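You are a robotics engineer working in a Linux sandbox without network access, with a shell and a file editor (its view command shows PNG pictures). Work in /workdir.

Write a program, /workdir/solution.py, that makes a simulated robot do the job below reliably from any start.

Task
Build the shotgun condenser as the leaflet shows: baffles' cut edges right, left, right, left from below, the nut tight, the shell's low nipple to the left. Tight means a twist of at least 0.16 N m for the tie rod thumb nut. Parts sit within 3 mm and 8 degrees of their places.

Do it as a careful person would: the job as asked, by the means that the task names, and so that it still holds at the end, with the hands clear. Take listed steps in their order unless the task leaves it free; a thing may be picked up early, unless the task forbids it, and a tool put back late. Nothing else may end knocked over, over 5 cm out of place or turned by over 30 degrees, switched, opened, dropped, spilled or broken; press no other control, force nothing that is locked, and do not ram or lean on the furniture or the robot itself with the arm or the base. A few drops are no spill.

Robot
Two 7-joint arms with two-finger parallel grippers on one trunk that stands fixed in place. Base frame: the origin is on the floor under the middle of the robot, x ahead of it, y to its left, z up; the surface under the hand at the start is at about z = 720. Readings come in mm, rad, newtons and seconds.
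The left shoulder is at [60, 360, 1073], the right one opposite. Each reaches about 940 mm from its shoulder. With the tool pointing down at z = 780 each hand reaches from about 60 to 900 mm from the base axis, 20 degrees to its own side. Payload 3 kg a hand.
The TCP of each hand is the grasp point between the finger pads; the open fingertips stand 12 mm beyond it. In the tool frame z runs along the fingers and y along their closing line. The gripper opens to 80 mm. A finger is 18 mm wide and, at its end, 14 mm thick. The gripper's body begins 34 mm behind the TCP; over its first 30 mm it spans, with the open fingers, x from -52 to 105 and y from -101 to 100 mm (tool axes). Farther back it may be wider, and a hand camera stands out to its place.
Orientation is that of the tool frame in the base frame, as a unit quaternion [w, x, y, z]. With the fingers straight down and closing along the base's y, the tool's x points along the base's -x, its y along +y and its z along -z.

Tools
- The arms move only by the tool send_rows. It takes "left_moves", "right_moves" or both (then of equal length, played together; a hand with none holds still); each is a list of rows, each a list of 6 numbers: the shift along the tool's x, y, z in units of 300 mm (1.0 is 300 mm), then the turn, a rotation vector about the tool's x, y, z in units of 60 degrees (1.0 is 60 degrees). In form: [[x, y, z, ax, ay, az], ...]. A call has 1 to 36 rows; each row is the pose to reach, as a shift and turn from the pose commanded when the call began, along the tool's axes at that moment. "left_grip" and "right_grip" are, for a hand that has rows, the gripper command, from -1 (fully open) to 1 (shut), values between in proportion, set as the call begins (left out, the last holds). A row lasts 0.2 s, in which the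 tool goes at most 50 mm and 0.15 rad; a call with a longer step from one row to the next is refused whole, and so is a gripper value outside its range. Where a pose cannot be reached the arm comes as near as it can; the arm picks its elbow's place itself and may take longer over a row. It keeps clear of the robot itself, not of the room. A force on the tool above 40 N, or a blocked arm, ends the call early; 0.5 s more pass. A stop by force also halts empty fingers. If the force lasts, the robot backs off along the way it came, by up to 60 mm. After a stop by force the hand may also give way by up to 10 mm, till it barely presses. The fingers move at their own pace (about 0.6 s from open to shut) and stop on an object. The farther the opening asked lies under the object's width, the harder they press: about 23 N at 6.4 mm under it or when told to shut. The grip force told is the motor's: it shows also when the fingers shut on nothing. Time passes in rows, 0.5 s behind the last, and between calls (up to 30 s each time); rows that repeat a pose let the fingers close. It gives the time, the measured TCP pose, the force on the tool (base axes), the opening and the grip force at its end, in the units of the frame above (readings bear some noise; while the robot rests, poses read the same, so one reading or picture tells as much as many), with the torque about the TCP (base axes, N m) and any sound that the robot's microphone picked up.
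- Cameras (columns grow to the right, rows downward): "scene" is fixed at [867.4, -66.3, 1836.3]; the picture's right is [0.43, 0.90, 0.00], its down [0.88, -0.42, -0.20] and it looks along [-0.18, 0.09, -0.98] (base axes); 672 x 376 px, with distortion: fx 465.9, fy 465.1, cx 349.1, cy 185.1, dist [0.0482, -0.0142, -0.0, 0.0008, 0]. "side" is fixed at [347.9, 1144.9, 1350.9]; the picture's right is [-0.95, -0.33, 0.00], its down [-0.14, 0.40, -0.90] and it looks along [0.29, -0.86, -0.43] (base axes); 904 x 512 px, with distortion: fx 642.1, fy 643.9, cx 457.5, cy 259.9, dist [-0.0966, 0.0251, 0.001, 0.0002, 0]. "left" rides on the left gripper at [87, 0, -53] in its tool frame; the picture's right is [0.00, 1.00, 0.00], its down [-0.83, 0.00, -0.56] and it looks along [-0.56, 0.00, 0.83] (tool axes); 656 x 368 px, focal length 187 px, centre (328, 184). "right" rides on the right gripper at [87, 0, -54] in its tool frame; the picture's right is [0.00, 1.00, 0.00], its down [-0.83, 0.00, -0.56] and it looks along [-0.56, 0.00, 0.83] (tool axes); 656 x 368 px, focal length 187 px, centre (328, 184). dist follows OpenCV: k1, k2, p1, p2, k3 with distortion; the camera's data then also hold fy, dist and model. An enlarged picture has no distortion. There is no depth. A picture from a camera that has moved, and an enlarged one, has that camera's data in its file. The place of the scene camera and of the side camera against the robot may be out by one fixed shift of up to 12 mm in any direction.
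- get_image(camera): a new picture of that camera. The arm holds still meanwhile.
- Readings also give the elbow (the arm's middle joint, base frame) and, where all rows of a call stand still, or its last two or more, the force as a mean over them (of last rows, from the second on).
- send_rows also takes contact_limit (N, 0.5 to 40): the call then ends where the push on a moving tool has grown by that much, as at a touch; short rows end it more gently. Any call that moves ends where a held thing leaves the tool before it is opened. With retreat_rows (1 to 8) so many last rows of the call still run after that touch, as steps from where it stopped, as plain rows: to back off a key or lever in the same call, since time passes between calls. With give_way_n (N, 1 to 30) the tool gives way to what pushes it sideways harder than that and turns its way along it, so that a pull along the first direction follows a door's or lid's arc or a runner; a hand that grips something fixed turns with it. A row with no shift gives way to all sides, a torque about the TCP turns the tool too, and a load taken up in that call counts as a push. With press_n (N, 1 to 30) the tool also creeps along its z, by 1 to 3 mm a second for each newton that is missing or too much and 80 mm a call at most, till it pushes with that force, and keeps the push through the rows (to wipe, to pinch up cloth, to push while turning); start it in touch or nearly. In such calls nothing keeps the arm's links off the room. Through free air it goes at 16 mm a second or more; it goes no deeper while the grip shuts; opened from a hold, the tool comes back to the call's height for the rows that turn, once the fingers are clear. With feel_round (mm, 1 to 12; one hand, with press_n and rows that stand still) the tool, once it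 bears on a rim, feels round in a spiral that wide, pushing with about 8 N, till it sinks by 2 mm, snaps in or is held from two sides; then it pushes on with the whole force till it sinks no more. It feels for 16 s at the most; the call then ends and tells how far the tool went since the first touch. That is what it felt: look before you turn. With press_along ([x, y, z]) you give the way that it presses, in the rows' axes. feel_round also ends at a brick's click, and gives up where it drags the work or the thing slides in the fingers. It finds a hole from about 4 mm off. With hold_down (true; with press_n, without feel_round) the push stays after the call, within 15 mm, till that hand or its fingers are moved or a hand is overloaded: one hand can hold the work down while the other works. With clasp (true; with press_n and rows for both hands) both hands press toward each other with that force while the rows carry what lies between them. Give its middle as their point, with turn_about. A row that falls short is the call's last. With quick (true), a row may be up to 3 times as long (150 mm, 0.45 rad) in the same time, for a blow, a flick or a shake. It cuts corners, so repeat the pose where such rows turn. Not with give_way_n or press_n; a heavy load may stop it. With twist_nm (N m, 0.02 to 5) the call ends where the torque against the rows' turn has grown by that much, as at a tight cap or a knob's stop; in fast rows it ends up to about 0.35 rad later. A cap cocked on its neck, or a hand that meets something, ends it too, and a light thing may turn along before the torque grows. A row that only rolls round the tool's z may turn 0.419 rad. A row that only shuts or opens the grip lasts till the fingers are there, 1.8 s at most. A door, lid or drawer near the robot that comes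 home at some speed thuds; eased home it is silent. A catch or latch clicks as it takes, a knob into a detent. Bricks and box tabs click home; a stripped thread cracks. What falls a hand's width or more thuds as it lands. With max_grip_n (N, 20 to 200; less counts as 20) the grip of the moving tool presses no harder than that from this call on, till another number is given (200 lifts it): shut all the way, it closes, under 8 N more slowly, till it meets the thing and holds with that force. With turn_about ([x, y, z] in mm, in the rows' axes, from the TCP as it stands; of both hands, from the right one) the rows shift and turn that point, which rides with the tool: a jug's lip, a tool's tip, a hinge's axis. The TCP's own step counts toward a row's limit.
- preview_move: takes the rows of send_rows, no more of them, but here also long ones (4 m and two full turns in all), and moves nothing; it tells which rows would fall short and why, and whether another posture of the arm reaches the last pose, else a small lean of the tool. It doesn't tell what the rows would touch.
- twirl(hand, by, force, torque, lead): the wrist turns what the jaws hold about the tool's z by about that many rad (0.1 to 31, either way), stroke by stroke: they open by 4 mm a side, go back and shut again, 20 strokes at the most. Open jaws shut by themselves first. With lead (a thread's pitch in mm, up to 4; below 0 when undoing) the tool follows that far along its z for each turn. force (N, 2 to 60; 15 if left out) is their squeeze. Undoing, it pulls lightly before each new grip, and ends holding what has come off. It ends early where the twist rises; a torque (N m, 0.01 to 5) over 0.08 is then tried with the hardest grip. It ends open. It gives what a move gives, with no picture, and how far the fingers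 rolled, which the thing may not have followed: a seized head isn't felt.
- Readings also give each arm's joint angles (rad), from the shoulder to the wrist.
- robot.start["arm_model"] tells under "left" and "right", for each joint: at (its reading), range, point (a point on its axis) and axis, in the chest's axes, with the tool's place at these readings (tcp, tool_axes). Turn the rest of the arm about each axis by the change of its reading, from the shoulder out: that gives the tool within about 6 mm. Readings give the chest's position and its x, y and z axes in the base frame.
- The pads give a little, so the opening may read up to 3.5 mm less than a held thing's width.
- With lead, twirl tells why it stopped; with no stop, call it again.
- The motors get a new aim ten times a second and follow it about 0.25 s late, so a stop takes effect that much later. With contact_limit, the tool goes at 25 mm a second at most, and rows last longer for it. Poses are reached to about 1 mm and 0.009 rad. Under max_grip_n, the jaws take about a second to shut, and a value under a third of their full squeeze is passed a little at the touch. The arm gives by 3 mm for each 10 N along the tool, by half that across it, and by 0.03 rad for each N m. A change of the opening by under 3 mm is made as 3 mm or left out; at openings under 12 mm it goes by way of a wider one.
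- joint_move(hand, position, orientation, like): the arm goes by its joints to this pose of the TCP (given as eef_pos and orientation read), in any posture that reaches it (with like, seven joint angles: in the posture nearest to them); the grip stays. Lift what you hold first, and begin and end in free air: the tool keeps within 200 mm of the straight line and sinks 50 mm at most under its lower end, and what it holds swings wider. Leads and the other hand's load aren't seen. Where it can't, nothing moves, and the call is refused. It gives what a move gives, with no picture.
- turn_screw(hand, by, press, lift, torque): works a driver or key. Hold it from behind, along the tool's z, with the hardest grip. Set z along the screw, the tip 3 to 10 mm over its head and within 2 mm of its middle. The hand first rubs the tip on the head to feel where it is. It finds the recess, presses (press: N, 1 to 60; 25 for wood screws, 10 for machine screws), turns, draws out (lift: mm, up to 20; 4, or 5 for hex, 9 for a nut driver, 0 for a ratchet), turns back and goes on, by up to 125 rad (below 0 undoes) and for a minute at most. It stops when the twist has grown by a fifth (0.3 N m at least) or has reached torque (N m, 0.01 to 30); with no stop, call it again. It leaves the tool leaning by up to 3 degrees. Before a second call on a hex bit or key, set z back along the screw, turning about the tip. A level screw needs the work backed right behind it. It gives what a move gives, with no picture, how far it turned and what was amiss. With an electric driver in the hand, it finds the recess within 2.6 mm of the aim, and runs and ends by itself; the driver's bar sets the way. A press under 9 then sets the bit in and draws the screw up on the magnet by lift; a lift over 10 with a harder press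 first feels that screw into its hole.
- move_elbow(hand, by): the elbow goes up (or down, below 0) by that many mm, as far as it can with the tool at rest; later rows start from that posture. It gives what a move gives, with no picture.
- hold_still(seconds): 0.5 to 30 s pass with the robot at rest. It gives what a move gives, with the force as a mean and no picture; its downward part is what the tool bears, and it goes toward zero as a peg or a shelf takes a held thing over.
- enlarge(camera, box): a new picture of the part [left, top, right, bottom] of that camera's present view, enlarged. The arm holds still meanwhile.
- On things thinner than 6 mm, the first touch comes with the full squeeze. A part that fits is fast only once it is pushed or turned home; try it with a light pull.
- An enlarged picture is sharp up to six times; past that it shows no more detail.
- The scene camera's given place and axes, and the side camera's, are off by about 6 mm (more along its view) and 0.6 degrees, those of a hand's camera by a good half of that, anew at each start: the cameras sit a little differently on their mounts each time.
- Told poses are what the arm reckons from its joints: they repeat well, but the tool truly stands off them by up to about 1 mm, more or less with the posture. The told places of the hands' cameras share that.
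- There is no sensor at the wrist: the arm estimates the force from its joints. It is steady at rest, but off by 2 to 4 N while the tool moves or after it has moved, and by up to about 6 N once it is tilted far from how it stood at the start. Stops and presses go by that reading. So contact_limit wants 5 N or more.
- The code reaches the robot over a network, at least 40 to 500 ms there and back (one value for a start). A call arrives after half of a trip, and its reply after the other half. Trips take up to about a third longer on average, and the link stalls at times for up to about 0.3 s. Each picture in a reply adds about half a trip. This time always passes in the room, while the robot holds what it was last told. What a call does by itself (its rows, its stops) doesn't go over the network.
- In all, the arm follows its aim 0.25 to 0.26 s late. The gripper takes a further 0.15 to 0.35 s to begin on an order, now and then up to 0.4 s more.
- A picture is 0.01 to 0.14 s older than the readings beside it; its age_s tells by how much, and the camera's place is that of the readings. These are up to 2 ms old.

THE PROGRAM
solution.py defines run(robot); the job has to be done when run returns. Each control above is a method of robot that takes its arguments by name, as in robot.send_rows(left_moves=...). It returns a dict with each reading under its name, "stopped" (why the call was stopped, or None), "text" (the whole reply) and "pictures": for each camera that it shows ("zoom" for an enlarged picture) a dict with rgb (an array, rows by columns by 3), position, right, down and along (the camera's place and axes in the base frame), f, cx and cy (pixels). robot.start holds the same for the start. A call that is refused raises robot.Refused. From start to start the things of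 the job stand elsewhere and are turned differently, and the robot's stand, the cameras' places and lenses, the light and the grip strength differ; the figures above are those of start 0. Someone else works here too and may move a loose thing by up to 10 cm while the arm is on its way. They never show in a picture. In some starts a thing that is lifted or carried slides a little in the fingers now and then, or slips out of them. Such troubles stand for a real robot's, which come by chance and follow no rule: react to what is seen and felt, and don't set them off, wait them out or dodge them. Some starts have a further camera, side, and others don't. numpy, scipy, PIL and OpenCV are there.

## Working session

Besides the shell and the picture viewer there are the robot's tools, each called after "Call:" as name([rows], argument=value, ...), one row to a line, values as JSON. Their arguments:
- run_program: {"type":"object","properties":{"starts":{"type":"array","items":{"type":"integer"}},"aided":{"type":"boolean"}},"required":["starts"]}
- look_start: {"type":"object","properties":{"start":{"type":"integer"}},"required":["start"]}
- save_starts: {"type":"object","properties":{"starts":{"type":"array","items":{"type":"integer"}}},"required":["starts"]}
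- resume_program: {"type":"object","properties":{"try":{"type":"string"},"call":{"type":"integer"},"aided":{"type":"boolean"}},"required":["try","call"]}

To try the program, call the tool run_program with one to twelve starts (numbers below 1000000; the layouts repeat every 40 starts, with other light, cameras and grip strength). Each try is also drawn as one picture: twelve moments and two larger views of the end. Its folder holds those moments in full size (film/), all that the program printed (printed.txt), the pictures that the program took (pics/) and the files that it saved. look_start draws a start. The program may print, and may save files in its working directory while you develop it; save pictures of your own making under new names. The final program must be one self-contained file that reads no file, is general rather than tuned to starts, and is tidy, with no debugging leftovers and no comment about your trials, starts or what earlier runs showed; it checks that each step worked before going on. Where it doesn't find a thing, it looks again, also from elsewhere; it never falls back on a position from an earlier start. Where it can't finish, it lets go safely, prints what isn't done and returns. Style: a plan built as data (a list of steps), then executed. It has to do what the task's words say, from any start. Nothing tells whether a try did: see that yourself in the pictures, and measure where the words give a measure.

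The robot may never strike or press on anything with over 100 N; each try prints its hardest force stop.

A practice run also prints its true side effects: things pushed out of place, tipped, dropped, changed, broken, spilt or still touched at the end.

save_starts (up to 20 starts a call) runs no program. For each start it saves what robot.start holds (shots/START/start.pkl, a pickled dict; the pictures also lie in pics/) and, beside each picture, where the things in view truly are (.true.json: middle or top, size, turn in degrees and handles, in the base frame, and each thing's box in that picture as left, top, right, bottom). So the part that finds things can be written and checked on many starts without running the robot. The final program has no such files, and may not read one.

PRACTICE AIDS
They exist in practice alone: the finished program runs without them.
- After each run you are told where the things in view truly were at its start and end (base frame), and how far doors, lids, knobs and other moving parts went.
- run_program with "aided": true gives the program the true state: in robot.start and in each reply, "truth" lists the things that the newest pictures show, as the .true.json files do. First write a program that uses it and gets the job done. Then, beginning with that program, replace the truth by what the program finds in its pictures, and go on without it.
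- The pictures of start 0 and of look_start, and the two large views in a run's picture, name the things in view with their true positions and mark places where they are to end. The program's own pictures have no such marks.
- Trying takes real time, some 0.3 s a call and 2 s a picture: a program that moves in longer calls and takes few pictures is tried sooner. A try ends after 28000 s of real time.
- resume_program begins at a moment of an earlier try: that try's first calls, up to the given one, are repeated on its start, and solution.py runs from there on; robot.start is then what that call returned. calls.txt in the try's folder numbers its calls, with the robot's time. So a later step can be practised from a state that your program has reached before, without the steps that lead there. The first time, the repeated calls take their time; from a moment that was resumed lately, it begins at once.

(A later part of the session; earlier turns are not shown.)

```bash
cd /workdir && cat src/40_hand.py src/50_holds.py src/60_bench.py
```

```text
# ---------------------------------------------------------------- the hands

SHOULDERS = {"left": (60, 360, 1073), "right": (60, -360, 1073)}
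EASIEST_YAW = {"left": -45, "right": 45}
WRIST_REACH, WRIST_BACK, WRIST_OFFSET, WRIST_YAW_RANGE = 719.0, 207.0, 88.0, 150.0
TABLE_HEIGHT, FULL_OPENING = 720.0, 80.0


class Mishap(Exception):
    """Something did not go as planned; the step is to be tried again."""


class Hand:
    """An arm with its gripper and camera. Its poses are given in the station's frame."""

    def __init__(self, robot, side):
        self.robot, self.side = robot, side
        self.mount, self.calibrated, self.unreached = np.eye(4), False, []
        self.set_station(shift(z=TABLE_HEIGHT - TABLE_Z))
        self.read(robot.start)
        self.aim = self.measured
        self.lens = robot.start["pictures"][side]
        self.camera_in_tool = inverse(self.measured) @ told_pose(self.lens)

    def read(self, reply):
        w, *xyz = reply[f"{self.side}_orientation"]
        self.measured = shift(*reply[f"{self.side}_eef_pos"])
        self.measured[:3, :3] = Rotation.from_quat([*xyz, w]).as_matrix()
        self.gap = reply[f"{self.side}_finger_gap"]
        self.reply = reply

    def follow(self, reply, aim=None):
        """Takes in a reply; the aim is kept only where the arm has got there."""
        self.read(reply)
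        arrived = aim is not None and not reply["stopped"] and np.less(apart(aim, self.measured), (1.8, 1.0)).all()
        self.aim = aim if arrived else self.measured

    @property
    def pose(self):
        return inverse(self.station) @ self.aim

    def set_station(self, station):
        self.station, self.shoulder = station, apply(inverse(station), SHOULDERS[self.side])

    def heading(self, position):
        return bearing(position - self.shoulder)

    def yaw_strain(self, pose):
        return wrap(tool_angles(pose)[0] - self.heading(pose[:3, 3]) - EASIEST_YAW[self.side])

    def coordinates(self, pose):
        """Position, yaw, pitch and roll, with the yaw counted within the wrist's range."""
        angles = tool_angles(pose)
        angles[0] = wrap(angles[0], self.heading(pose[:3, 3]) + EASIEST_YAW[self.side])
        return np.r_[pose[:3, 3], angles]

    def reach_left(self, pose):
        """How much farther the arm could stretch at this pose."""
        flange = apply(pose, -WRIST_BACK * Z) - self.shoulder
        along = flange @ pose[:3, 2]
        return WRIST_REACH - np.hypot(along, np.linalg.norm(flange - along * pose[:3, 2]) - WRIST_OFFSET)

    def reaches(self, pose):
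        return (self.reach_left(pose) > 3 and abs(self.yaw_strain(pose)) < WRIST_YAW_RANGE
                and not any(np.less(apart(pose, other), (150, 20)).all() for other in self.unreached))

    def path(self, poses, step, step_angle=7.3):
        """Poses in small steps from the present one through the given ones."""
        corners, steps = [self.coordinates(p) for p in (self.pose, *poses)], []
        for a, b in zip(corners, corners[1:]):
            count = max(np.linalg.norm(b[:3] - a[:3]) / step, np.linalg.norm(b[3:] - a[3:]) / step_angle)
            steps += list(np.linspace(a, b, int(count + 0.9999) + 1)[1:])
        return [shift(*c[:3]) @ tool_turn(*c[3:]) for c in steps or corners[-1:]]

    def rows(self, poses):
        changes = [inverse(self.pose) @ pose for pose in poses]
        return [np.r_[change[:3, 3] / 300, rotation_of(change) / 60].tolist() for change in changes]

    def move(self, *poses, step=45.0, opening=None, feel=None):
        """Goes through the poses. With feel, a touch of that many N ends the move and is reported."""
        options = {} if feel is None else {"contact_limit": feel}
        if opening is not None:
            options[f"{self.side}_grip"] = 1 - 2 * opening / FULL_OPENING
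        ahead = self.path(poses, step)
        while ahead:
            rows = list(itertools.takewhile(lambda row: np.linalg.norm(row[3:]) < 2.6, self.rows(ahead[:36])))
            reply = self.robot.send_rows(**{f"{self.side}_moves": rows}, **options)
            self.follow(reply, self.station @ ahead[len(rows) - 1])
            ahead = ahead[len(rows):]
            if reply["stopped"]:
                if feel is None or "left the tool" in reply["stopped"]:
                    raise Mishap(reply["stopped"])
                return True
        if feel is None and np.greater(apart(self.pose, poses[-1]), (5, 3)).any():
            self.unreached.append(poses[-1])
            raise Mishap("the arm fell short")
        return False

    def grip(self, opening):
        self.move(self.pose, opening=opening)

    def look(self, points, blockers):
        """A picture, enlarged as far as it still shows the points."""
        size = np.array(self.lens["rgb"].shape[1::-1], float)
        local = apply(inverse(self.pose @ self.camera_in_tool @ self.mount), points)
        pixels = (self.lens["cx"], self.lens["cy"]) + self.lens["f"] * local[:, :2] / np.maximum(local[:, 2:], 20)
        low, high = np.clip([pixels.min(0), pixels.max(0)], 0, size)
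        half = size / 2 * np.clip(max((high - low) / size), 1 / 6, 0.99)
        middle = np.clip((low + high) / 2, half, size - half)
        reply = self.robot.enlarge(camera=self.side, box=[*(middle - half).tolist(), *(middle + half).tolist()])
        fingers = finger_shape(round(self.gap)).solids.at(self.pose)
        return View(reply["pictures"]["zoom"], self.station, self.mount, blockers + fingers)

# ---------------------------------------------------------------- choosing how to hold a part

PITCHES = (0, 8, -8, 16, -16, 26, -26, 36, -36, 45, -45, 55, -55, -70)
STYLES = [(abs(pitch) + 1.5 * abs(side) + cost, (pitch, side, bite)) for pitch in PITCHES
          for side in (0, 3, -3, 5.5, -5.5) for bite, cost in ((4, 0), (7, 4), (9.5, 14))]
HEADROOM, RELEASE_GAP = 14.0, 6.0


@dataclass(eq=False)
class Target:
    """A place for a part; the heights are those of its underside."""
    seat: np.ndarray
    entry: float                    # where it first meets something
    releases: tuple                 # where it may be let go, the best first; below the seat, on a touch
    steepest: float = 90.0          # the most that the tool may be pitched
    yaws: tuple = tuple(range(0, 360, 15))
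    final: bool = True

    def at(self, height, spin):
        return raised(self.seat, height - self.seat[2, 3]) @ turn(Z, spin)


@dataclass(eq=False)
class Drop:
    target: Target
    height: float
    tool: np.ndarray


@dataclass(eq=False)
class Carry:
    hand: Hand
    part: Part
    hold: np.ndarray                # the tool's pose in the part's frame
    opening: float
    drop: Drop

    @property
    def pick(self):
        return self.part.pose @ self.hold


@functools.lru_cache(maxsize=None)
def hand_shape(opening):
    return finger_shape(opening).joined(PALM)


@functools.lru_cache(maxsize=None)
def hold_pose(height, pitch, side, bite):
    """The tool's pose when its pads take a part's axis at that height."""
    return shift(z=height) @ tool_turn(0, pitch) @ shift(-side, 0, -bite)


def overhead(tool, top, kind=None, hold=None):
    """The tool's pose raised till the hand and what it holds pass over the given top."""
    lowest = apply(tool, hand_shape(40).cloud)[:, 2].min()
    if kind is not None:
        lowest = min(lowest, apply(tool @ inverse(hold), kind.shape.cloud)[:, 2].min())
    return raised(tool, max(0.0, top + HEADROOM - lowest))


def cheapest(options, work_out, bound=np.inf):
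    """The best of (cost, option) pairs, where work_out gives an option's further cost and its result."""
    best = None
    for cost, option in sorted(options, key=lambda pair: pair[0]):
        if cost >= bound:
            break
        further, result = work_out(option)
        if cost + further < bound:
            bound, best = cost + further, result
    return (np.inf, None) if best is None else (bound, best)


def crowding(room, tool, opening):
    """A cost for how near the hand comes to other things on its way down to a pose."""
    gap = 3.0
    for height in (0, 12, 40):
        gap = min(gap, room.clearance(hand_shape(round(opening)), raised(tool, height)))
        if gap < 0.8:
            return np.inf
    return 10 * (3 - gap)


def turning(hand, tool):
    return abs(wrap(tool_angles(tool)[0] - hand.heading(tool[:3, 3]))) / 25


class Chooser:
    """Chooses holds with which a hand can take a part of one kind and bring it to one of the targets."""

    def __init__(self, hand, kind, targets, room, top):
        self.hand, self.kind, self.targets, self.top = hand, kind, targets, top
        self.rooms = {target: room.near(target.at(target.releases[0], 0)[:3, 3], 300) for target in targets}
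        self.known_drops = {}

    def reaches(self, tool, hold):
        return self.hand.reaches(tool) and self.hand.reaches(overhead(tool, self.top, self.kind, hold))

    def drop(self, hold):
        """The best way of letting go with this hold, as (cost, drop)."""
        options = []
        for target in self.targets:
            if angle_between(hold[:3, 2], -Z) > target.steepest:
                continue
            keyed = self.kind.period and target.final
            spins = range(0, 360, self.kind.period) if keyed else np.subtract(target.yaws, tool_angles(hold)[0])
            for (rank, height), spin in itertools.product(enumerate(target.releases), spins):
                tool = target.at(height, spin) @ hold
                if self.reaches(tool, hold):
                    options.append((6 * rank + turning(self.hand, tool), Drop(target, height, tool)))
        opening = self.kind.width + RELEASE_GAP
        return cheapest(options, lambda drop: (crowding(self.rooms[drop.target], drop.tool, opening), drop))

    def picks(self, part):
        """The holds that the hand can reach on the part as it lies, with their costs."""
        for pose in part.poses():
            level = bearing(pose[2, :2]) if np.hypot(*pose[2, :2]) > 0.1 and len(self.kind.spins) > 6 else 0.0
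            for spin in np.add(self.kind.spins, level):
                spun_pose = pose @ turn(Z, spin)
                if abs(spun_pose[2, 1]) > 0.3:
                    continue
                for cost, style in STYLES:
                    tool = spun_pose @ hold_pose(self.kind.grip_height, *style)
                    if tool[2, 2] < -0.6 and self.hand.reaches(tool):
                        lean = angle_between(tool[:3, 2], -Z) / 4 + 30 * abs(spun_pose[2, 1])
                        yield cost + lean + turning(self.hand, tool), (pose, spin, style)

    def carry(self, part, room, bound=np.inf):
        """The best way of taking the part from among the room's other things, as (cost, carry)."""
        room = room.near(part.middle, 300)

        def work_out(option):
            pose, spin, style = option
            hold = turn(Z, spin) @ hold_pose(self.kind.grip_height, *style)
            key = style, round(spin % self.kind.period, 1) if self.kind.period and self.targets[0].final else 0
            if key not in self.known_drops:
                self.known_drops[key] = self.drop(hold)
            drop_cost, drop = self.known_drops[key]
            if drop is None or not self.reaches(pose @ hold, hold):
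                return np.inf, None
            gaps = [(0, self.kind.width + 12), (6, self.kind.width + 6)]
            cost, opening = cheapest(gaps, lambda gap: (crowding(room, pose @ hold, gap), gap))
            return drop_cost + cost, Carry(self.hand, Part(self.kind, pose), hold, opening, drop)

        return cheapest(self.picks(part), work_out, bound)
# ---------------------------------------------------------------- the bench: looking and moving about

OTHER_SIDE = {"left": "right", "right": "left"}
PARKING = {"left": (380, 450, 1050), "right": (380, -450, 1050)}
FIRST_LOOKOUTS = [(560, -150, 1060), (480, 50, 1060), (660, -300, 1060)]
AREAS = {"left": ((-25, 215), (175, 300)), "right": ((45, -275), (255, 215))}
VANTAGES = [(0, 0, 300), (30, 150, 260), (-40, -150, 260)]
SURE = 0.55


def corners(middle, half, heights=(TABLE_Z, 30)):
    return np.array(list(itertools.product(*zip(np.subtract(middle, half), np.add(middle, half)), heights)), float)


def around(points, margin):
    return np.concatenate([points[::5] + margin * way for way in (X, Y, Z, -X, -Y, -Z)])


class Bench:
    """What is known of the parts, and the hand that is at work."""

    def __init__(self, robot):
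        self.robot = robot
        self.hands = {side: Hand(robot, side) for side in SHOULDERS}
        self.hand = None
        self.loose, self.built = [], []
        self.carry = None
        self.lost_at = {}

    @property
    def top(self):
        return max([ROD_TIP_Z] + [part.cloud[:, 2].max() for part in self.built])

    def room(self, without=None):
        return with_parts(GROUND, [part for part in self.loose + self.built if part is not without])

    def known(self, kind):
        return [part for part in self.loose if part.kind is kind]

    def look(self, points, without=None):
        return self.hand.look(points, self.room(without).solids)

    def overhead(self, tool):
        load = (self.carry.part.kind, self.carry.hold) if self.carry else ()
        return overhead(tool, self.top, *load)

    def ascent(self):
        """Poses that take the hand straight up, gently at first, till it passes over everything."""
        start = self.hand.pose
        end = self.overhead(start)
        return [raised(start, h) for h in (2, 5, 10, 18, 30) if start[2, 3] + h < end[2, 3]] + [end]

    def travel(self, pose, opening=None):
        """Goes up, over everything, and straight down to the pose."""
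        hand = self.hand
        if np.linalg.norm((pose - hand.pose)[:2, 3]) < 25 and apart(hand.pose, pose)[1] < 10:
            return hand.move(pose, opening=opening)
        ascent, arrival = self.ascent(), self.overhead(pose)
        halfway = (hand.coordinates(ascent[-1]) + hand.coordinates(arrival)) / 2
        halfway = self.overhead(shift(*halfway[:3]) @ tool_turn(*halfway[3:]))
        return hand.move(*ascent, halfway, arrival, pose, opening=opening)

    def within_reach(self, pose):
        """The pose, drawn toward the shoulder as far as it has to be."""
        inward = unit((self.hand.shoulder - pose[:3, 3]) * (1, 1, 0))
        while self.hand.reach_left(pose) < 10:
            pose = shift(*10 * inward) @ pose
        return pose

    def park(self):
        self.travel(inverse(self.hand.station) @ shift(*PARKING[self.hand.side]) @ DOWN, FULL_OPENING)

    def use(self, side):
        """Makes this the hand at work, with the other one out of the way."""
        if self.hand is not self.hands[side]:
            self.hand = self.hands[OTHER_SIDE[side]]
            self.park()
            self.hand = self.hands[side]
        if not self.hand.calibrated:
            self.calibrate()

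    def find_base(self):
        """Finds the base roughly, and sets the station's frame there."""
        hand = self.hand
        for lookout in FIRST_LOOKOUTS:
            self.travel(inverse(hand.station) @ shift(*lookout) @ DOWN, FULL_OPENING)
            middle = hand.pose[:2, 3] + (120, 90)
            view = hand.look(corners(middle, (260, 260)), Solids([]))
            poses = [shift(*middle + step) for step in itertools.product((-120, 0, 120), repeat=2)]
            score, pose = search([view], BASE, poses, grid(2.5, 60, 60), 2.5, most_points=120)[0]
            note("base", score, show(hand.station @ pose))  #dev
            if score > 0.5:
                return hand.set_station(hand.station @ pose)
        raise Mishap("the base is not to be seen")

    def calibrate(self):
        """Looks at the base from several sides, to learn where it is and how the camera sits."""
        hand, other = self.hand, self.hands[OTHER_SIDE[self.hand.side]]
        if not other.calibrated:
            self.find_base()
        heading, views = hand.heading(np.zeros(3)), []
        for yaw, pitch, back in ((65, 0, 60), (0, -30, 130), (-65, 0, 60), (0, 25, 50)):
            position = apply(turn(Z, heading), (-back - abs(yaw) / 5, -yaw / 2.5, 200))
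            self.travel(self.within_reach(shift(*position) @ tool_turn(heading + yaw, pitch)), FULL_OPENING)
            views.append(hand.look(corners((0, 0), (65, 95)), with_parts(Shape(), self.built).solids))
        pose, mount = calibrate(views, np.eye(4))
        note("calibrated", hand.side, show(hand.station @ pose), show(mount), quality(views, BASE, pose))  #dev
        if quality(views, BASE, pose) < SURE:
            raise Mishap("the pictures of the base do not agree")
        hand.set_station(hand.station @ pose)
        hand.mount, hand.calibrated = mount, True
        if not other.calibrated:
            other.set_station(hand.station)

    def confirm(self, part):
        """Looks closely at a part that is thought to lie somewhere; corrects its pose if it is there."""
        view = self.look(around(part.cloud, 12), without=part)
        score, seen = settled(view, part)
        note("confirm", part.kind.name, score, show(part.pose), "->", show(seen.pose))  #dev
        if score < SURE:
            return False
        part.pose = spun(view, seen).pose
        return True

    def is_new(self, part):
        return with_parts(BASE, self.loose + self.built).solids.distance(part.middle[None]) > 0.5

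    def scan(self, kind, wanted, area, vantage):
        """Looks over an area, from a vantage, till the wanted number of parts of a kind is known."""
        middle, half = np.array(area, float)
        if self.hand is None or abs(middle[1]) > 150:
            self.use("left" if middle[1] > 0 else "right")
        self.travel(self.within_reach(shift(middle[0] - half[0] + 150, middle[1]) @ shift(*vantage) @ DOWN),
                    FULL_OPENING)
        for home in kind.homes:
            part = Part(kind, home)
            if (abs(part.middle[:2] - middle) < half).all() and self.is_new(part) and self.confirm(part):
                self.loose.append(part)
        if len(self.known(kind)) >= wanted:
            return
        cells, size = pieces(middle, half, np.multiply(kind.tolerance, (75, 125)))
        views = [self.look(corners(cell, size + 5 + kind.height / 3)) for cell in cells]
        for tilts in (list(kind.attitudes)[:1], list(kind.attitudes)[1:]):
            found = []
            for view, cell in zip(views, cells):
                view.blockers += with_parts(Shape(), self.known(kind)).solids
                found += leads(view, kind, cell, size, tilts)
            found = [match for match in sorted(found, key=lambda match: -match[0]) if match[0] > 0.4]
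            note("leads", kind.name, tilts, [(round(a, 2), p.middle.round().astype(int).tolist()) for a, p in found[:8]])  #dev
            for _, part in found[:wanted + 3]:
                if self.is_new(part) and self.confirm(part) and self.is_new(part):
                    self.loose.append(part)
                    if len(self.known(kind)) >= wanted:
                        return

    def find(self, kind, wanted, side):
        """Looks for parts of a kind from more and more places; the later ones only if none is known."""
        places = [(AREAS[side], vantage) for vantage in VANTAGES]
        if kind in self.lost_at:
            near = [((self.lost_at.pop(kind)[:2], (150, 150)), vantage) for vantage in VANTAGES]
            places = near[:2] + places[:1] + near[2:] + places[1:]
        places += [(AREAS[OTHER_SIDE[side]], vantage) for vantage in VANTAGES]
        for k, (area, vantage) in enumerate(places):
            if len(self.known(kind)) >= (wanted if k < 3 else 1):
                return
            self.scan(kind, wanted, area, vantage)
        if not self.known(kind):
            raise Mishap(f"no {kind.name} is to be seen")
```

```bash
cd /workdir && cat src/70_work.py src/80_plan.py src/dev_log.py src/exp_survey.py dev.py ov.py build.py dims.py
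```

```text
# ---------------------------------------------------------------- taking parts and putting them on

LOOK_HEIGHT, HOVER, TOUCH = 45.0, 8.0, 7.0
STANDS = [(-125, y) for y in (-120, 120, 0, -230, 230)] + [(30, -140), (45, 135)]


class Work(Bench):
    def stands(self, kind, without=None):
        """Free places on the mat where a part can be stood up, to be taken anew."""
        room = self.room(without)
        free = [place for place in STANDS if room.solids.near((*place, 40), 200).distance(
            apply(shift(*place, 5), kind.shape.cloud * (1.6, 1.6, 0) + Z)) > 5.5]
        return [Target(shift(*place), 0.0, (-2.5,), final=False) for place in free[:3]]

    def choose(self, step, parts):
        """The handiest of the parts and the way to carry it: straight to its seat, or else to a stand."""
        for targets in ([step.target], self.stands(step.kind)):
            least, best = np.inf, None
            for side, extra in ((step.side, 0), (OTHER_SIDE[step.side], 45)):
                chooser = Chooser(self.hands[side], step.kind, targets, self.room(), self.top)
                for part in parts:
                    others = with_parts(Shape(), [other for other in self.loose if other is not part])
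                    bonus = 15 * (others.solids.distance(part.cloud) < 25)
                    cost, carry = chooser.carry(part, self.room(part), least - extra + bonus)
                    if carry:
                        least, best = cost + extra - bonus, (part, carry)
            if best:
                note("choose", least, best[1].hand.side, show(best[0].pose), "pick", tool_angles(best[1].pick), "hold", show(best[1].hold), "drop", tool_angles(best[1].drop.tool), best[1].drop.height, best[1].drop.target.final, best[1].opening)  #dev
                return best
        raise Mishap(f"no hold on a {step.kind.name} is to be had")

    def take(self, step):
        """Picks up a part for the step, after a last look at it."""
        part, carry = self.choose(step, self.known(step.kind))
        while True:
            self.use(carry.hand.side)
            self.travel(raised(carry.pick, LOOK_HEIGHT), carry.opening)
            before = part.pose
            if not self.confirm(part):
                self.loose.remove(part)
                self.lost_at[step.kind] = part.middle
                raise Mishap(f"the {step.kind.name} is no longer where it was")
            if np.less(apart(before, part.pose), (2, 3)).all():
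                carry.part.pose = part.pose @ inverse(before) @ carry.part.pose
                break
            part, carry = self.choose(step, [part])
            if carry.hand is self.hand and np.less(apart(raised(carry.pick, LOOK_HEIGHT), self.hand.pose), (25, 10)).all():
                break
        hand = self.hand
        if hand.move(raised(carry.pick, LOOK_HEIGHT - 5), carry.pick, opening=carry.opening, feel=TOUCH + 1):
            if apart(hand.pose, carry.pick)[0] > 2.5:
                raise Mishap("the fingers met something on their way down")
        hand.grip(0)
        note("gap", hand.gap)  #dev
        if not -3.6 < hand.gap - step.kind.width < 1.5:
            hand.grip(carry.opening)
            raise Mishap("the fingers did not close on the part")
        self.loose.remove(part)
        self.carry = carry

    def observe(self):
        """Sees the assembly and the held part in one picture; gives the assembly's pose."""
        carry, hand = self.carry, self.hand
        part = Part(carry.part.kind, hand.pose @ inverse(carry.hold))
        assembly, entry = with_parts(BASE, self.built), carry.drop.target.entry
        view = self.look(np.concatenate([around(part.cloud, 8), corners((0, 0), (28, 28), (PLUG_Z, entry))]))
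        score, seen = in_fingers(view, part, hand.pose)
        note("held", score, show(inverse(hand.pose) @ seen.pose @ carry.hold), "gap", hand.gap)  #dev
        LOG[-1]["extra"]["held"] = (part.kind.name, seen.pose)  #dev
        if score < 0.4:
            raise Mishap("the part is not to be seen in the fingers")
        if seen.kind.plain:
            seen = spun(view, seen, 12)
        carry.hold = inverse(seen.pose) @ hand.pose
        return self.assembly_pose(view, assembly, entry, seen) if carry.drop.target.final else np.eye(4)

    def assembly_pose(self, view, assembly, height, part):
        blockers = view.blockers
        view.blockers = finger_shape(round(self.hand.gap)).solids.at(self.hand.pose) + with_parts(Shape(), self.loose + [part]).solids
        pose = refine([view], assembly, np.eye(4), (1.5, 1.5, 1.0, 0.15, 0.15, 0.4), shift(z=height), 2.5)
        note("assembly", quality([view], assembly, pose), (apply(pose, height * Z) - height * Z), rotation_of(pose))  #dev
        LOG[-1]["extra"]["assembly"] = pose  #dev
        view.blockers = blockers
        return pose

    def replan(self, step):
        """Chooses anew how to let go, for the hold as it now is."""
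        carry = self.carry
        for targets in ([step.target], self.stands(step.kind)):
            drop = Chooser(self.hand, step.kind, targets, self.room(), self.top).drop(carry.hold)[1]
            if drop:
                carry.drop = drop
                return
        raise Mishap("the part cannot be set down as it is held")

    def align(self, step):
        """Brings the held part squarely over its place; gives the tool's pose for letting go."""
        carry, hand = self.carry, self.hand
        planned = carry.hold
        self.travel(self.overhead(carry.drop.tool))
        for _ in range(7):
            assembly = self.observe()
            if np.greater(apart(planned, carry.hold), (3, 4)).any():
                self.replan(step)
                planned = carry.hold
                self.travel(self.overhead(carry.drop.tool))
                continue
            drop = carry.drop
            release = assembly @ drop.tool @ inverse(planned) @ carry.hold
            hover = raised(release, drop.target.entry + HOVER - drop.height)
            miss = hover @ inverse(carry.hold) @ inverse(hand.pose @ inverse(carry.hold))
            underside = (hand.pose @ inverse(carry.hold))[:3, 3]
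            offset = apply(miss, underside) - underside
            note("miss", offset, rotation_of(miss))  #dev
            if np.hypot(*offset[:2]) < 0.8 and abs(offset[2]) < 12 and np.linalg.norm(rotation_of(miss)) < 1.2:
                return release
            hand.move(raised(hover, max(0.0, -offset[2])), hover, step=30)
        raise Mishap("the part does not keep still over its place")

    def put(self, step):
        """Lowers the held part onto its place and lets go; tells whether that was its seat."""
        carry, hand = self.carry, self.hand
        release = self.align(step)
        drop = carry.drop
        seat_z = drop.target.seat[2, 3]
        heights = np.arange(drop.target.entry + 5, drop.height, -2.0)
        slow = [h for h in heights if h > drop.target.entry - 8 or h < seat_z + 5]
        hand.move(*[raised(release, h - drop.height) for h in slow], release, step=5, feel=TOUCH)
        short = hand.pose[2, 3] - release[2, 3] + drop.height - max(drop.height, seat_z)
        note("lowered", short, hand.reply[hand.side + "_force"])  #dev
        if short > 2.5:
            raise Mishap("the part met something on its way down")
        assembly = self.observe()
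        part = Part(step.kind, inverse(assembly) @ hand.pose @ inverse(carry.hold))
        offset = part.pose[:3, 3] - drop.target.at(max(drop.height, seat_z), 0)[:3, 3]
        note("before release", offset, part.tilt)  #dev
        if np.hypot(*offset[:2]) > 2.5 or offset[2] > 3.5 or part.tilt > 7:
            raise Mishap("the part has not gone on")
        return part

    def let_go(self, step, part):
        hand, target = self.hand, self.carry.drop.target
        hand.grip(step.kind.width + RELEASE_GAP)
        self.carry = None
        hand.move(*[raised(hand.pose, h) for h in (3, 8, 16, LOOK_HEIGHT)])
        spin = bearing((inverse(target.seat) @ part.pose)[:2, 0])
        if target.final and step.kind.period:
            spin = step.kind.period * round(spin / step.kind.period)
        part.pose = target.seat @ turn(Z, spin)
        if not target.final:
            self.loose.append(part)
            return False
        self.check_seat(part, target)
        self.built.append(part)
        return True

    def check_seat(self, part, target):
        shape = part.kind.shape
        column = np.concatenate([part.cloud, apply(shift(z=max(target.releases) - part.pose[2, 3] + 5), part.cloud)])
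        view = self.look(around(column, 10))
        assembly = self.assembly_pose(view, with_parts(BASE, self.built), part.pose[2, 3], part)
        matches = search([view], shape, [assembly @ raised(part.pose, h) for h in np.arange(-3, target.entry - part.pose[2, 3] + 3)],
                         np.zeros((1, 3)), 0.8, most_points=999)
        seen = inverse(assembly) @ refine([view], shape, matches[0][1], (0.7, 0.7, 2, 2, 2, 3), reach=1.5)
        note("seat", matches[0][0], quality([view], shape, assembly @ seen), show(inverse(part.pose) @ seen))  #dev
        LOG[-1]["extra"]["held"] = (part.kind.name, assembly @ seen)  #dev

    def recover(self):
        """Takes the hand up out of trouble, and notes a part that has got away."""
        hand = self.hand
        if self.carry:
            hand.grip(0)
            if hand.gap < self.carry.part.kind.width / 2:
                self.lost_at[self.carry.part.kind] = hand.pose[:3, 3]
                self.carry = None
        hand.move(*self.ascent())
# ---------------------------------------------------------------- the plan

@dataclass(eq=False)
class Step:
    name: str
    action: str
    side: str
    kind: Kind = None
    target: Target = None


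def build_plan():
    """The leaflet's steps, in its order."""
    tube_top = SEAT_Z + TUBE_LENGTH
    square = (0, 90, 180, 270)
    plan = [Step("look over the right side", "survey", "right"), Step("look over the left side", "survey", "left")]
    for k, hole in enumerate(HOLES, 1):
        target = Target(shift(*hole, SEAT_Z), PLUG_Z, (SEAT_Z - 2.5, SEAT_Z + 3, SEAT_Z + 6))
        plan.append(Step(f"tube {k}", "fit", "left", TUBE, target))
    height = PLUG_Z
    for k, cut in enumerate(("right", "left", "right", "left", None), 1):
        target = Target(shift(z=height), ROD_TIP_Z, (ROD_TIP_Z - 11, ROD_TIP_Z - 8, ROD_TIP_Z - 6), yaws=square)
        plan.append(Step(f"spacer {k}", "fit", "left", SPACER, target))
        height += SPACER_HEIGHT
        if cut:
            seat = shift(z=height) @ turn(Z, 0 if cut == "left" else 180)
            target = Target(seat, ROD_TIP_Z, (tube_top - 14, tube_top - 9))
            plan.append(Step(f"baffle {k}, cut edge {cut}", "fit", "left", BAFFLE, target))
            height += BAFFLE_THICKNESS
    plan.append(Step("tube sheet", "fit", "right", SHEET, Target(shift(z=height), ROD_TIP_Z, (height - 2.5,))))
    height += SHEET_THICKNESS
    plan.append(Step("thumb nut", "screw_on", "right", NUT, Target(shift(z=height), ROD_TIP_Z, (ROD_TIP_Z - 5,), 3)))
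    plan.append(Step("shell", "fit", "right", SHELL, Target(shift(z=SEAT_Z), ROD_TIP_Z - 9, (SEAT_Z - 2.5,), 30)))
    height = SEAT_Z + SHELL_LENGTH
    plan.append(Step("cone", "fit", "right", CONE, Target(shift(z=height - CONE_OVERLAP), ROD_TIP_Z, (height - CONE_OVERLAP - 2.5,), 30)))
    return plan


CONE_OVERLAP = 15.0
ATTEMPTS = 6


class Job(Work):
    def __init__(self, robot, plan):
        super().__init__(robot)
        self.to_do = list(plan)

    def needed(self, kind):
        return sum(step.kind is kind for step in self.to_do)

    def survey(self, step):
        self.use(step.side)
        kinds = {later.kind for later in self.to_do if later.kind and later.side == step.side}
        for kind in sorted(kinds, key=lambda kind: (-len(kind.homes), -kind.height)):
            self.scan(kind, self.needed(kind), AREAS[step.side], VANTAGES[0])
        return True

    def fetch(self, step):
        if self.carry is None:
            if step.kind in self.lost_at or not self.known(step.kind):
                self.find(step.kind, self.needed(step.kind), step.side)
            self.take(step)

    def fit(self, step):
        self.fetch(step)
        return self.let_go(step, self.put(step))

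    def screw_on(self, step):
        self.fetch(step)
        hand = self.hand
        part = self.put(step)
        for _ in range(6):
            reply = self.robot.twirl(hand=hand.side, by=31, force=15, torque=0.22, lead=0.8)
            hand.follow(reply)
            note("twirl", show(hand.pose), hand.gap, reply["stopped"], [l for l in reply["text"].splitlines() if not l.startswith(("left_", "right_", "chest", "clock"))], reply[hand.side + "_moment"], reply[hand.side + "_force"])  #dev
            if "twist" in reply["text"] or "tight" in reply["text"]:
                break
        return self.let_go(step, part)

    def perform(self, step):
        for _ in range(ATTEMPTS):
            try:
                if getattr(self, step.action)(step):
                    return True
            except Mishap as mishap:
                print(f"{step.name}: {mishap}")
                note("MISHAP", mishap)  #dev
                self.recover()
        return False


def run(robot):
    robot = Spy(robot)  #dev
    job = Job(robot, build_plan())
    while job.to_do:
        note("STEP", job.to_do[0].name); TAG[0] = job.to_do[0].name; save_state(job)  #dev
        if not job.perform(job.to_do[0]):
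            break
        job.to_do.pop(0)
    job.park()
    print("Not done: " + ", ".join(step.name for step in job.to_do) if job.to_do else "Done.")
import pickle, time
np.set_printoptions(precision=2, suppress=True, linewidth=170)
LOG = []; NOTES = open("notes.txt", "w"); TAG = [""]; CLOCK = [0.0]; CALLS = [0]
def note(*a):
    print("%6.1f c%d p%d" % (CLOCK[0], CALLS[0], len(LOG) - 1), *[round(float(x), 2) if isinstance(x, (float, np.floating)) else '[' + ' '.join('%.2f' % y for y in x) + ']' if isinstance(x, np.ndarray) else x for x in a], file=NOTES, flush=True)
def show(p): return '[' + ' '.join('%.1f' % x for x in np.r_[p[:3, 3], rotation_of(p)]) + ']'
_look = Hand.look
def _logged(self, points, blockers, *a, **k):
    v = _look(self, points, blockers, *a, **k)
    LOG.append(dict(tag=TAG[0], side=self.side, station=self.station, mount=self.mount, pose=self.pose, gap=self.gap, blockers=v.blockers.members, extra={}))
    pickle.dump(LOG, open("log.pkl", "wb"))
    return v
Hand.look = _logged
class Spy:
    def __init__(s, r): s.r = r; s.start = r.start; s.Refused = r.Refused
    def __getattr__(s, n):
        f = getattr(s.r, n)
        def g(**k):
            r = f(**k); CALLS[0] += 1; CLOCK[0] = r.get("clock") or CLOCK[0]
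            if r.get("stopped"): note("STOP", n, r["stopped"][:70])
            return r
        return g

STATES = {}
def save_state(job):
    STATES[CALLS[0]] = dict(step=job.to_do[0].name, side=job.hand and job.hand.side, loose=[(p.kind.name, p.pose) for p in job.loose], built=[(p.kind.name, p.pose) for p in job.built],
        hands={k: dict(station=h.station, mount=h.mount, calibrated=h.calibrated, camera_in_tool=h.camera_in_tool) for k, h in job.hands.items()})
    pickle.dump(STATES, open("states.pkl", "wb")); pickle.dump(LOG, open("log.pkl", "wb"))
def cell(x0,x1,y0,y1,z1=40):
    return np.array(list(itertools.product((x0,x1),(y0,y1),(-12,z1))),float)
def run(robot):
    robot=Spy(robot); t0=time.time(); note('wall',t0)
    H={s:Hand(robot,s) for s in SHOULDERS}; R,L=H['right'],H['left']; none=Solids([])
    v=View(robot.start['pictures']['right'],np.eye(4),np.eye(4))
    m=search([v],BASE,[shift(x,y,732) for x in (550,670,790) for y in (-160,-40,80)],grid(2.5,60,60),2.5,count=2,most_points=120)
    note(m[0][0],show(m[0][1])); rough=m[0][1]
    for h,side in((R,-1),(L,1)):
        h.station=rough; views=[]; hd=h.heading(np.zeros(3)); u=lambda a:apply(turn(Z,a),X)
        for yaw,pitch,back in((65*side,0,60),(0,-30,130),(-65*side,0,60),(0,25,50)):
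            p=-back*u(hd)-(30*u(hd+yaw) if yaw else 0)+200*Z
            T=shift(*p)@tool_turn(hd+yaw,pitch); note('reach',h.reach_left(T))
            if not views: h.move(placed_at(T,[*p[:2],260]),T)
            else: h.move(T)
            TAG[0]='cal'; views.append(h.look(cell(-65,65,-95,95,20),none))
        t=time.time(); P,M=calibrate(views,np.eye(4)); note(h.side,show(h.station@P),show(M),[round(quality([v],BASE,P),2) for v in views],time.time()-t)
        h.station=h.station@P; h.mount=M; rough=h.station
        for k,(x,y) in enumerate(((-50,230*side),(60,330*side))):
            h.move(shift(x,y,300)@tool_turn(0,-20*k)); TAG[0]='scan%d'%k
            for x0 in ((-200,-30) if side>0 else (-200,-30,140)):
                for y0 in (-60,230):
                    h.look(cell(x0-15,x0+185,side*(y0-15),side*(y0+305)),none)
        if side>0:
            r=robot.enlarge(camera='left',box=[300,50,400,250]); z=r['pictures']['zoom']; note(z['rgb'].shape,z['f'])
            r=robot.enlarge(camera='left',box=[250,50,400,200]); z=r['pictures']['zoom']; note(z['rgb'].shape,z['f'])
        else: h.move(inverse(h.station)@shift(380,-450,1050)@tool_turn(0))
    note('wall',time.time()-t0)
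import glob,json,pickle,time,sys
import numpy as np, cv2
from montage import montage
exec(''.join(open(p).read()+'\n' for p in sorted(glob.glob('src/[0-9]*.py'))))
np.set_printoptions(precision=2,suppress=True,linewidth=170)
def show(p): return np.r_[p[:3, 3], rotation_of(p)].round(1)
def note(*a): pass
class Run:
    def __init__(s,d):
        s.d=d if d.startswith('runs') else sorted(glob.glob(f'runs/*_start{d}'))[-1]
        s.log=pickle.load(open(s.d+'/log.pkl','rb')); s.files=sorted(glob.glob(s.d+'/pics/*_zoom.png'),key=lambda f:int(f.split('/')[-1].split('_')[0]))
    def pic(s,k):
        p=json.load(open(s.files[k][:-3]+'json')); p['rgb']=cv2.imread(s.files[k])[:,:,::-1].copy(); return p
    def view(s,k):
        l=s.log[k]; return View(s.pic(k),l['station'],l['mount'],Solids(l['blockers']))
    def img(s,k): return cv2.imread(s.files[k])
def overlay(im,v,shape,pose,col=(255,0,0),k=1):
    for p in v.outline(shape,pose)[1]:
        if abs(p).max()<4000: cv2.circle(im,(int((p[0]+.5)*k*8-4),int((p[1]+.5)*k*8-4)),7,col,-1,cv2.LINE_AA,3)
    return im
from dev import *
KINDS={k.name:k for k in (TUBE,SPACER,BAFFLE,SHEET,NUT,SHELL,CONE)}
def sheet(r,ks,cols=2,k=1.25,crop=None,draw=True):
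    ims=[]
    for i in ks:
        v=r.view(i); im=cv2.resize(r.img(i),None,fx=k,fy=k,interpolation=cv2.INTER_CUBIC); e=r.log[i]['extra']
        if draw and 'held' in e: overlay(im,v,KINDS[e['held'][0]].shape,e['held'][1],(0,0,255),k)
        if draw and 'assembly' in e:
            v.blockers=None; overlay(im,v,BASE,e['assembly'],(255,0,0),k)
        if crop: im=im[:,int(crop[0]*k):int(crop[1]*k)]
        ims.append(im)
    montage(ims,cols,'v/a.png',labels=[f"{i} {r.log[i]['tag']}" for i in ks])
if __name__=='__main__':
    a=sys.argv; sheet(Run(a[1]),eval(a[2]),int(a[3]) if len(a)>3 else 2,float(a[4]) if len(a)>4 else 1.25,eval(a[5]) if len(a)>5 else None, len(a)<7)
import sys,glob,re
parts=sorted(glob.glob('src/[0-9]*.py'))
text='\n'.join(open(p).read().rstrip('\n')+'\n\n' for p in parts).rstrip('\n')+'\n'
if sys.argv[1:]==['final']:
    text=''.join(l for l in text.splitlines(True) if not l.rstrip().endswith('#dev'))
else:
    for n in ['dev_log']+sys.argv[1:]: text+='\n'+open(f'src/{n}.py').read()
open('solution.py','w').write(text); compile(text,'solution.py','exec'); print(len(text.splitlines()),'lines')
from dev import *
def dimfit(make,x0,sig,groups,reaches=(1.5,1.0,0.6,0.4,0.3,0.25),view_sig=0.3,verbose=True):
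    """groups: list of (views,pose,pose spread); make(x)->Shape. Fits dims, poses and per-view shifts."""
    x=np.array(x0,float); sig=np.array(sig,float); n=len(x); poses=[g[1].copy() for g in groups]
    nv=sum(len(g[0]) for g in groups); N=n+6*len(groups)+3*nv
    spread=np.r_[sig,np.concatenate([np.array(g[2],float) for g in groups]),np.full(3*nv,view_sig)]; total=np.zeros(N)
    for reach in reaches:
        S=make(x); Sd=[make(x+1e-3*np.eye(n)[k]) if sig[k]>0 else None for k in range(n)]; B=[]; iv=0
        for ig,(views,_,_) in enumerate(groups):
            for v in views:
                pts,sl,mi,w,re=v.constraints(S,poses[ig],reach); R=np.zeros((len(pts),N))
                for k in range(n):
                    if Sd[k] is None or not len(pts): continue
                    q=Sd[k].outline(poses[ig],v.eye,v.blockers)[0]; d=q[None]-pts[:,None]; j=np.linalg.norm(d,axis=2).argmin(1); d=d[np.arange(len(pts)),j]/1e-3
                    d[np.linalg.norm(d,axis=1)>3]=0; R[:,k]=(d*sl).sum(1)
                R[:,n+6*ig:n+6*ig+6]=motion_rows(pts,sl,poses[ig]); o=n+6*len(groups)+3*iv; R[:,o:o+3]=-sl; iv+=1
                B.append((R,mi,w*8,re))
        A=list(map(np.concatenate,zip(*B))); st=robust_step(*A,spread,total); total+=st; x+=st[:n]; iv=0
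        for ig,(views,_,_) in enumerate(groups):
            poses[ig]=poses[ig]@twist(st[n+6*ig:n+6*ig+6])
            for v in views: o=n+6*len(groups)+3*iv; v.camera=shift(*st[o:o+3])@v.camera; iv+=1
    H=(A[0].T*A[2]/4)@A[0]+np.diag(1/np.maximum(spread,1e-4)**2); sd=np.sqrt(np.diag(np.linalg.inv(H)))[:n]
    if verbose: print('dims',x.round(3).tolist(),'sd',sd.round(2).tolist(),'q',np.round([quality(g[0],make(x),p) for g,p in zip(groups,poses)],2).tolist())
    return x,poses
```

View /workdir/start0/pics/000_scene.png

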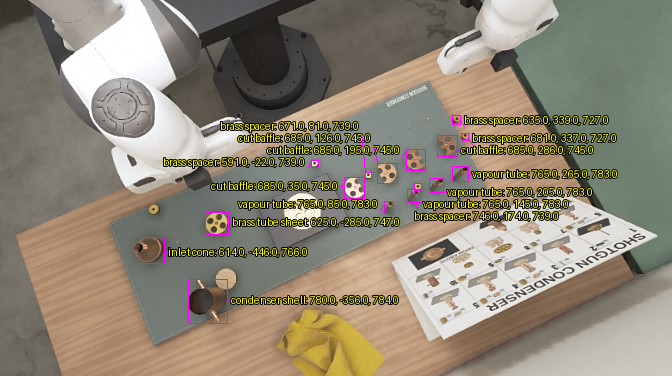

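```bash
cd /workdir && cat tr.py; python3 -c "
import json
d=json.load(open('shots/0/pics/000_scene.true.json'))
print(type(d))
for t in (d if isinstance(d,list) else d['things']): print({k:v for k,v in t.items() if k!='box'})
"; ls runs; ls runs/010_start2 | head -30; ls runs/010_start2/pics | wc -l
```

```text
import json,glob,pickle
def truth(s):
    seen={}
    for f in glob.glob(f'/workdir/shots/{s}/pics/*.true.json'):
        for t in json.load(open(f))['things']:
            seen[(t['name'],tuple(t['centre']))]=t
    return [seen[k] for k in sorted(seen)]
<class 'dict'>
{'name': 'vapour tube', 'centre': [765.0, 265.0, 783.0], 'size': [13.0, 13.0, 103.0], 'yaw': -90.0, 'tilt': 0, 'foot_top_z': [732.0, 835.0]}
{'name': 'vapour tube', 'centre': [765.0, 205.0, 783.0], 'size': [13.0, 13.0, 103.0], 'yaw': -90.0, 'tilt': 0, 'foot_top_z': [732.0, 835.0]}
{'name': 'vapour tube', 'centre': [765.0, 145.0, 783.0], 'size': [13.0, 13.0, 103.0], 'yaw': -90.0, 'tilt': 0, 'foot_top_z': [732.0, 835.0]}
{'name': 'vapour tube', 'centre': [765.0, 85.0, 783.0], 'size': [13.0, 13.0, 103.0], 'yaw': -90.0, 'tilt': 0, 'foot_top_z': [732.0, 835.0]}
{'name': 'brass spacer', 'centre': [635.0, 339.0, 727.0], 'size': [16.0, 16.0, 15.0], 'yaw': -43.0, 'tilt': 0, 'foot_top_z': [720.0, 735.0]}
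{'name': 'cut baffle', 'centre': [685.0, 286.0, 745.0], 'size': [38.0, 50.0, 2.0], 'yaw': -90.0, 'tilt': 0, 'foot_top_z': [744.0, 746.0]}
{'name': 'brass spacer', 'centre': [681.0, 337.0, 727.0], 'size': [16.0, 16.0, 15.0], 'yaw': -14.0, 'tilt': 0, 'foot_top_z': [720.0, 735.0]}
{'name': 'cut baffle', 'centre': [685.0, 195.0, 745.0], 'size': [38.0, 50.0, 2.0], 'yaw': 90.0, 'tilt': 0, 'foot_top_z': [744.0, 746.0]}
{'name': 'brass spacer', 'centre': [746.0, 174.0, 739.0], 'size': [16.0, 16.0, 15.0], 'yaw': -45.0, 'tilt': 0, 'foot_top_z': [732.0, 747.0]}
{'name': 'cut baffle', 'centre': [685.0, 126.0, 745.0], 'size': [38.0, 50.0, 2.0], 'yaw': -90.0, 'tilt': 0, 'foot_top_z': [744.0, 746.0]}
{'name': 'brass spacer', 'centre': [591.0, -22.0, 739.0], 'size': [16.0, 16.0, 15.0], 'yaw': -2.0, 'tilt': 0, 'foot_top_z': [732.0, 747.0]}
{'name': 'cut baffle', 'centre': [685.0, 35.0, 745.0], 'size': [38.0, 50.0, 2.0], 'yaw': 90.0, 'tilt': 0, 'foot_top_z': [744.0, 746.0]}
{'name': 'brass spacer', 'centre': [671.0, 81.0, 739.0], 'size': [16.0, 16.0, 15.0], 'yaw': -118.0, 'tilt': 0, 'foot_top_z': [732.0, 747.0]}
{'name': 'brass tube sheet', 'centre': [625.0, -285.0, 747.0], 'size': [50.0, 50.0, 6.0], 'yaw': -90.0, 'tilt': 0, 'foot_top_z': [744.0, 750.0]}
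{'name': 'condenser shell', 'centre': [780.0, -356.0, 784.0], 'size': [104.0, 54.0, 104.0], 'yaw': 12.0, 'tilt': 0, 'foot_top_z': [732.0, 835.0]}
{'name': 'inlet cone', 'centre': [614.0, -446.0, 766.0], 'size': [59.0, 59.0, 68.0], 'yaw': 14.0, 'tilt': 0, 'foot_top_z': [732.0, 800.0]}
003_start1
004_start1
005_start1
006_start1
007_start1
008_start1
009_start16
009_start19
009_start23
009_start4
010_start2
010_start3
calls.txt
film
film.png
log.pkl
notes.txt
pics
printed.txt
solution.py
states.pkl
200
```

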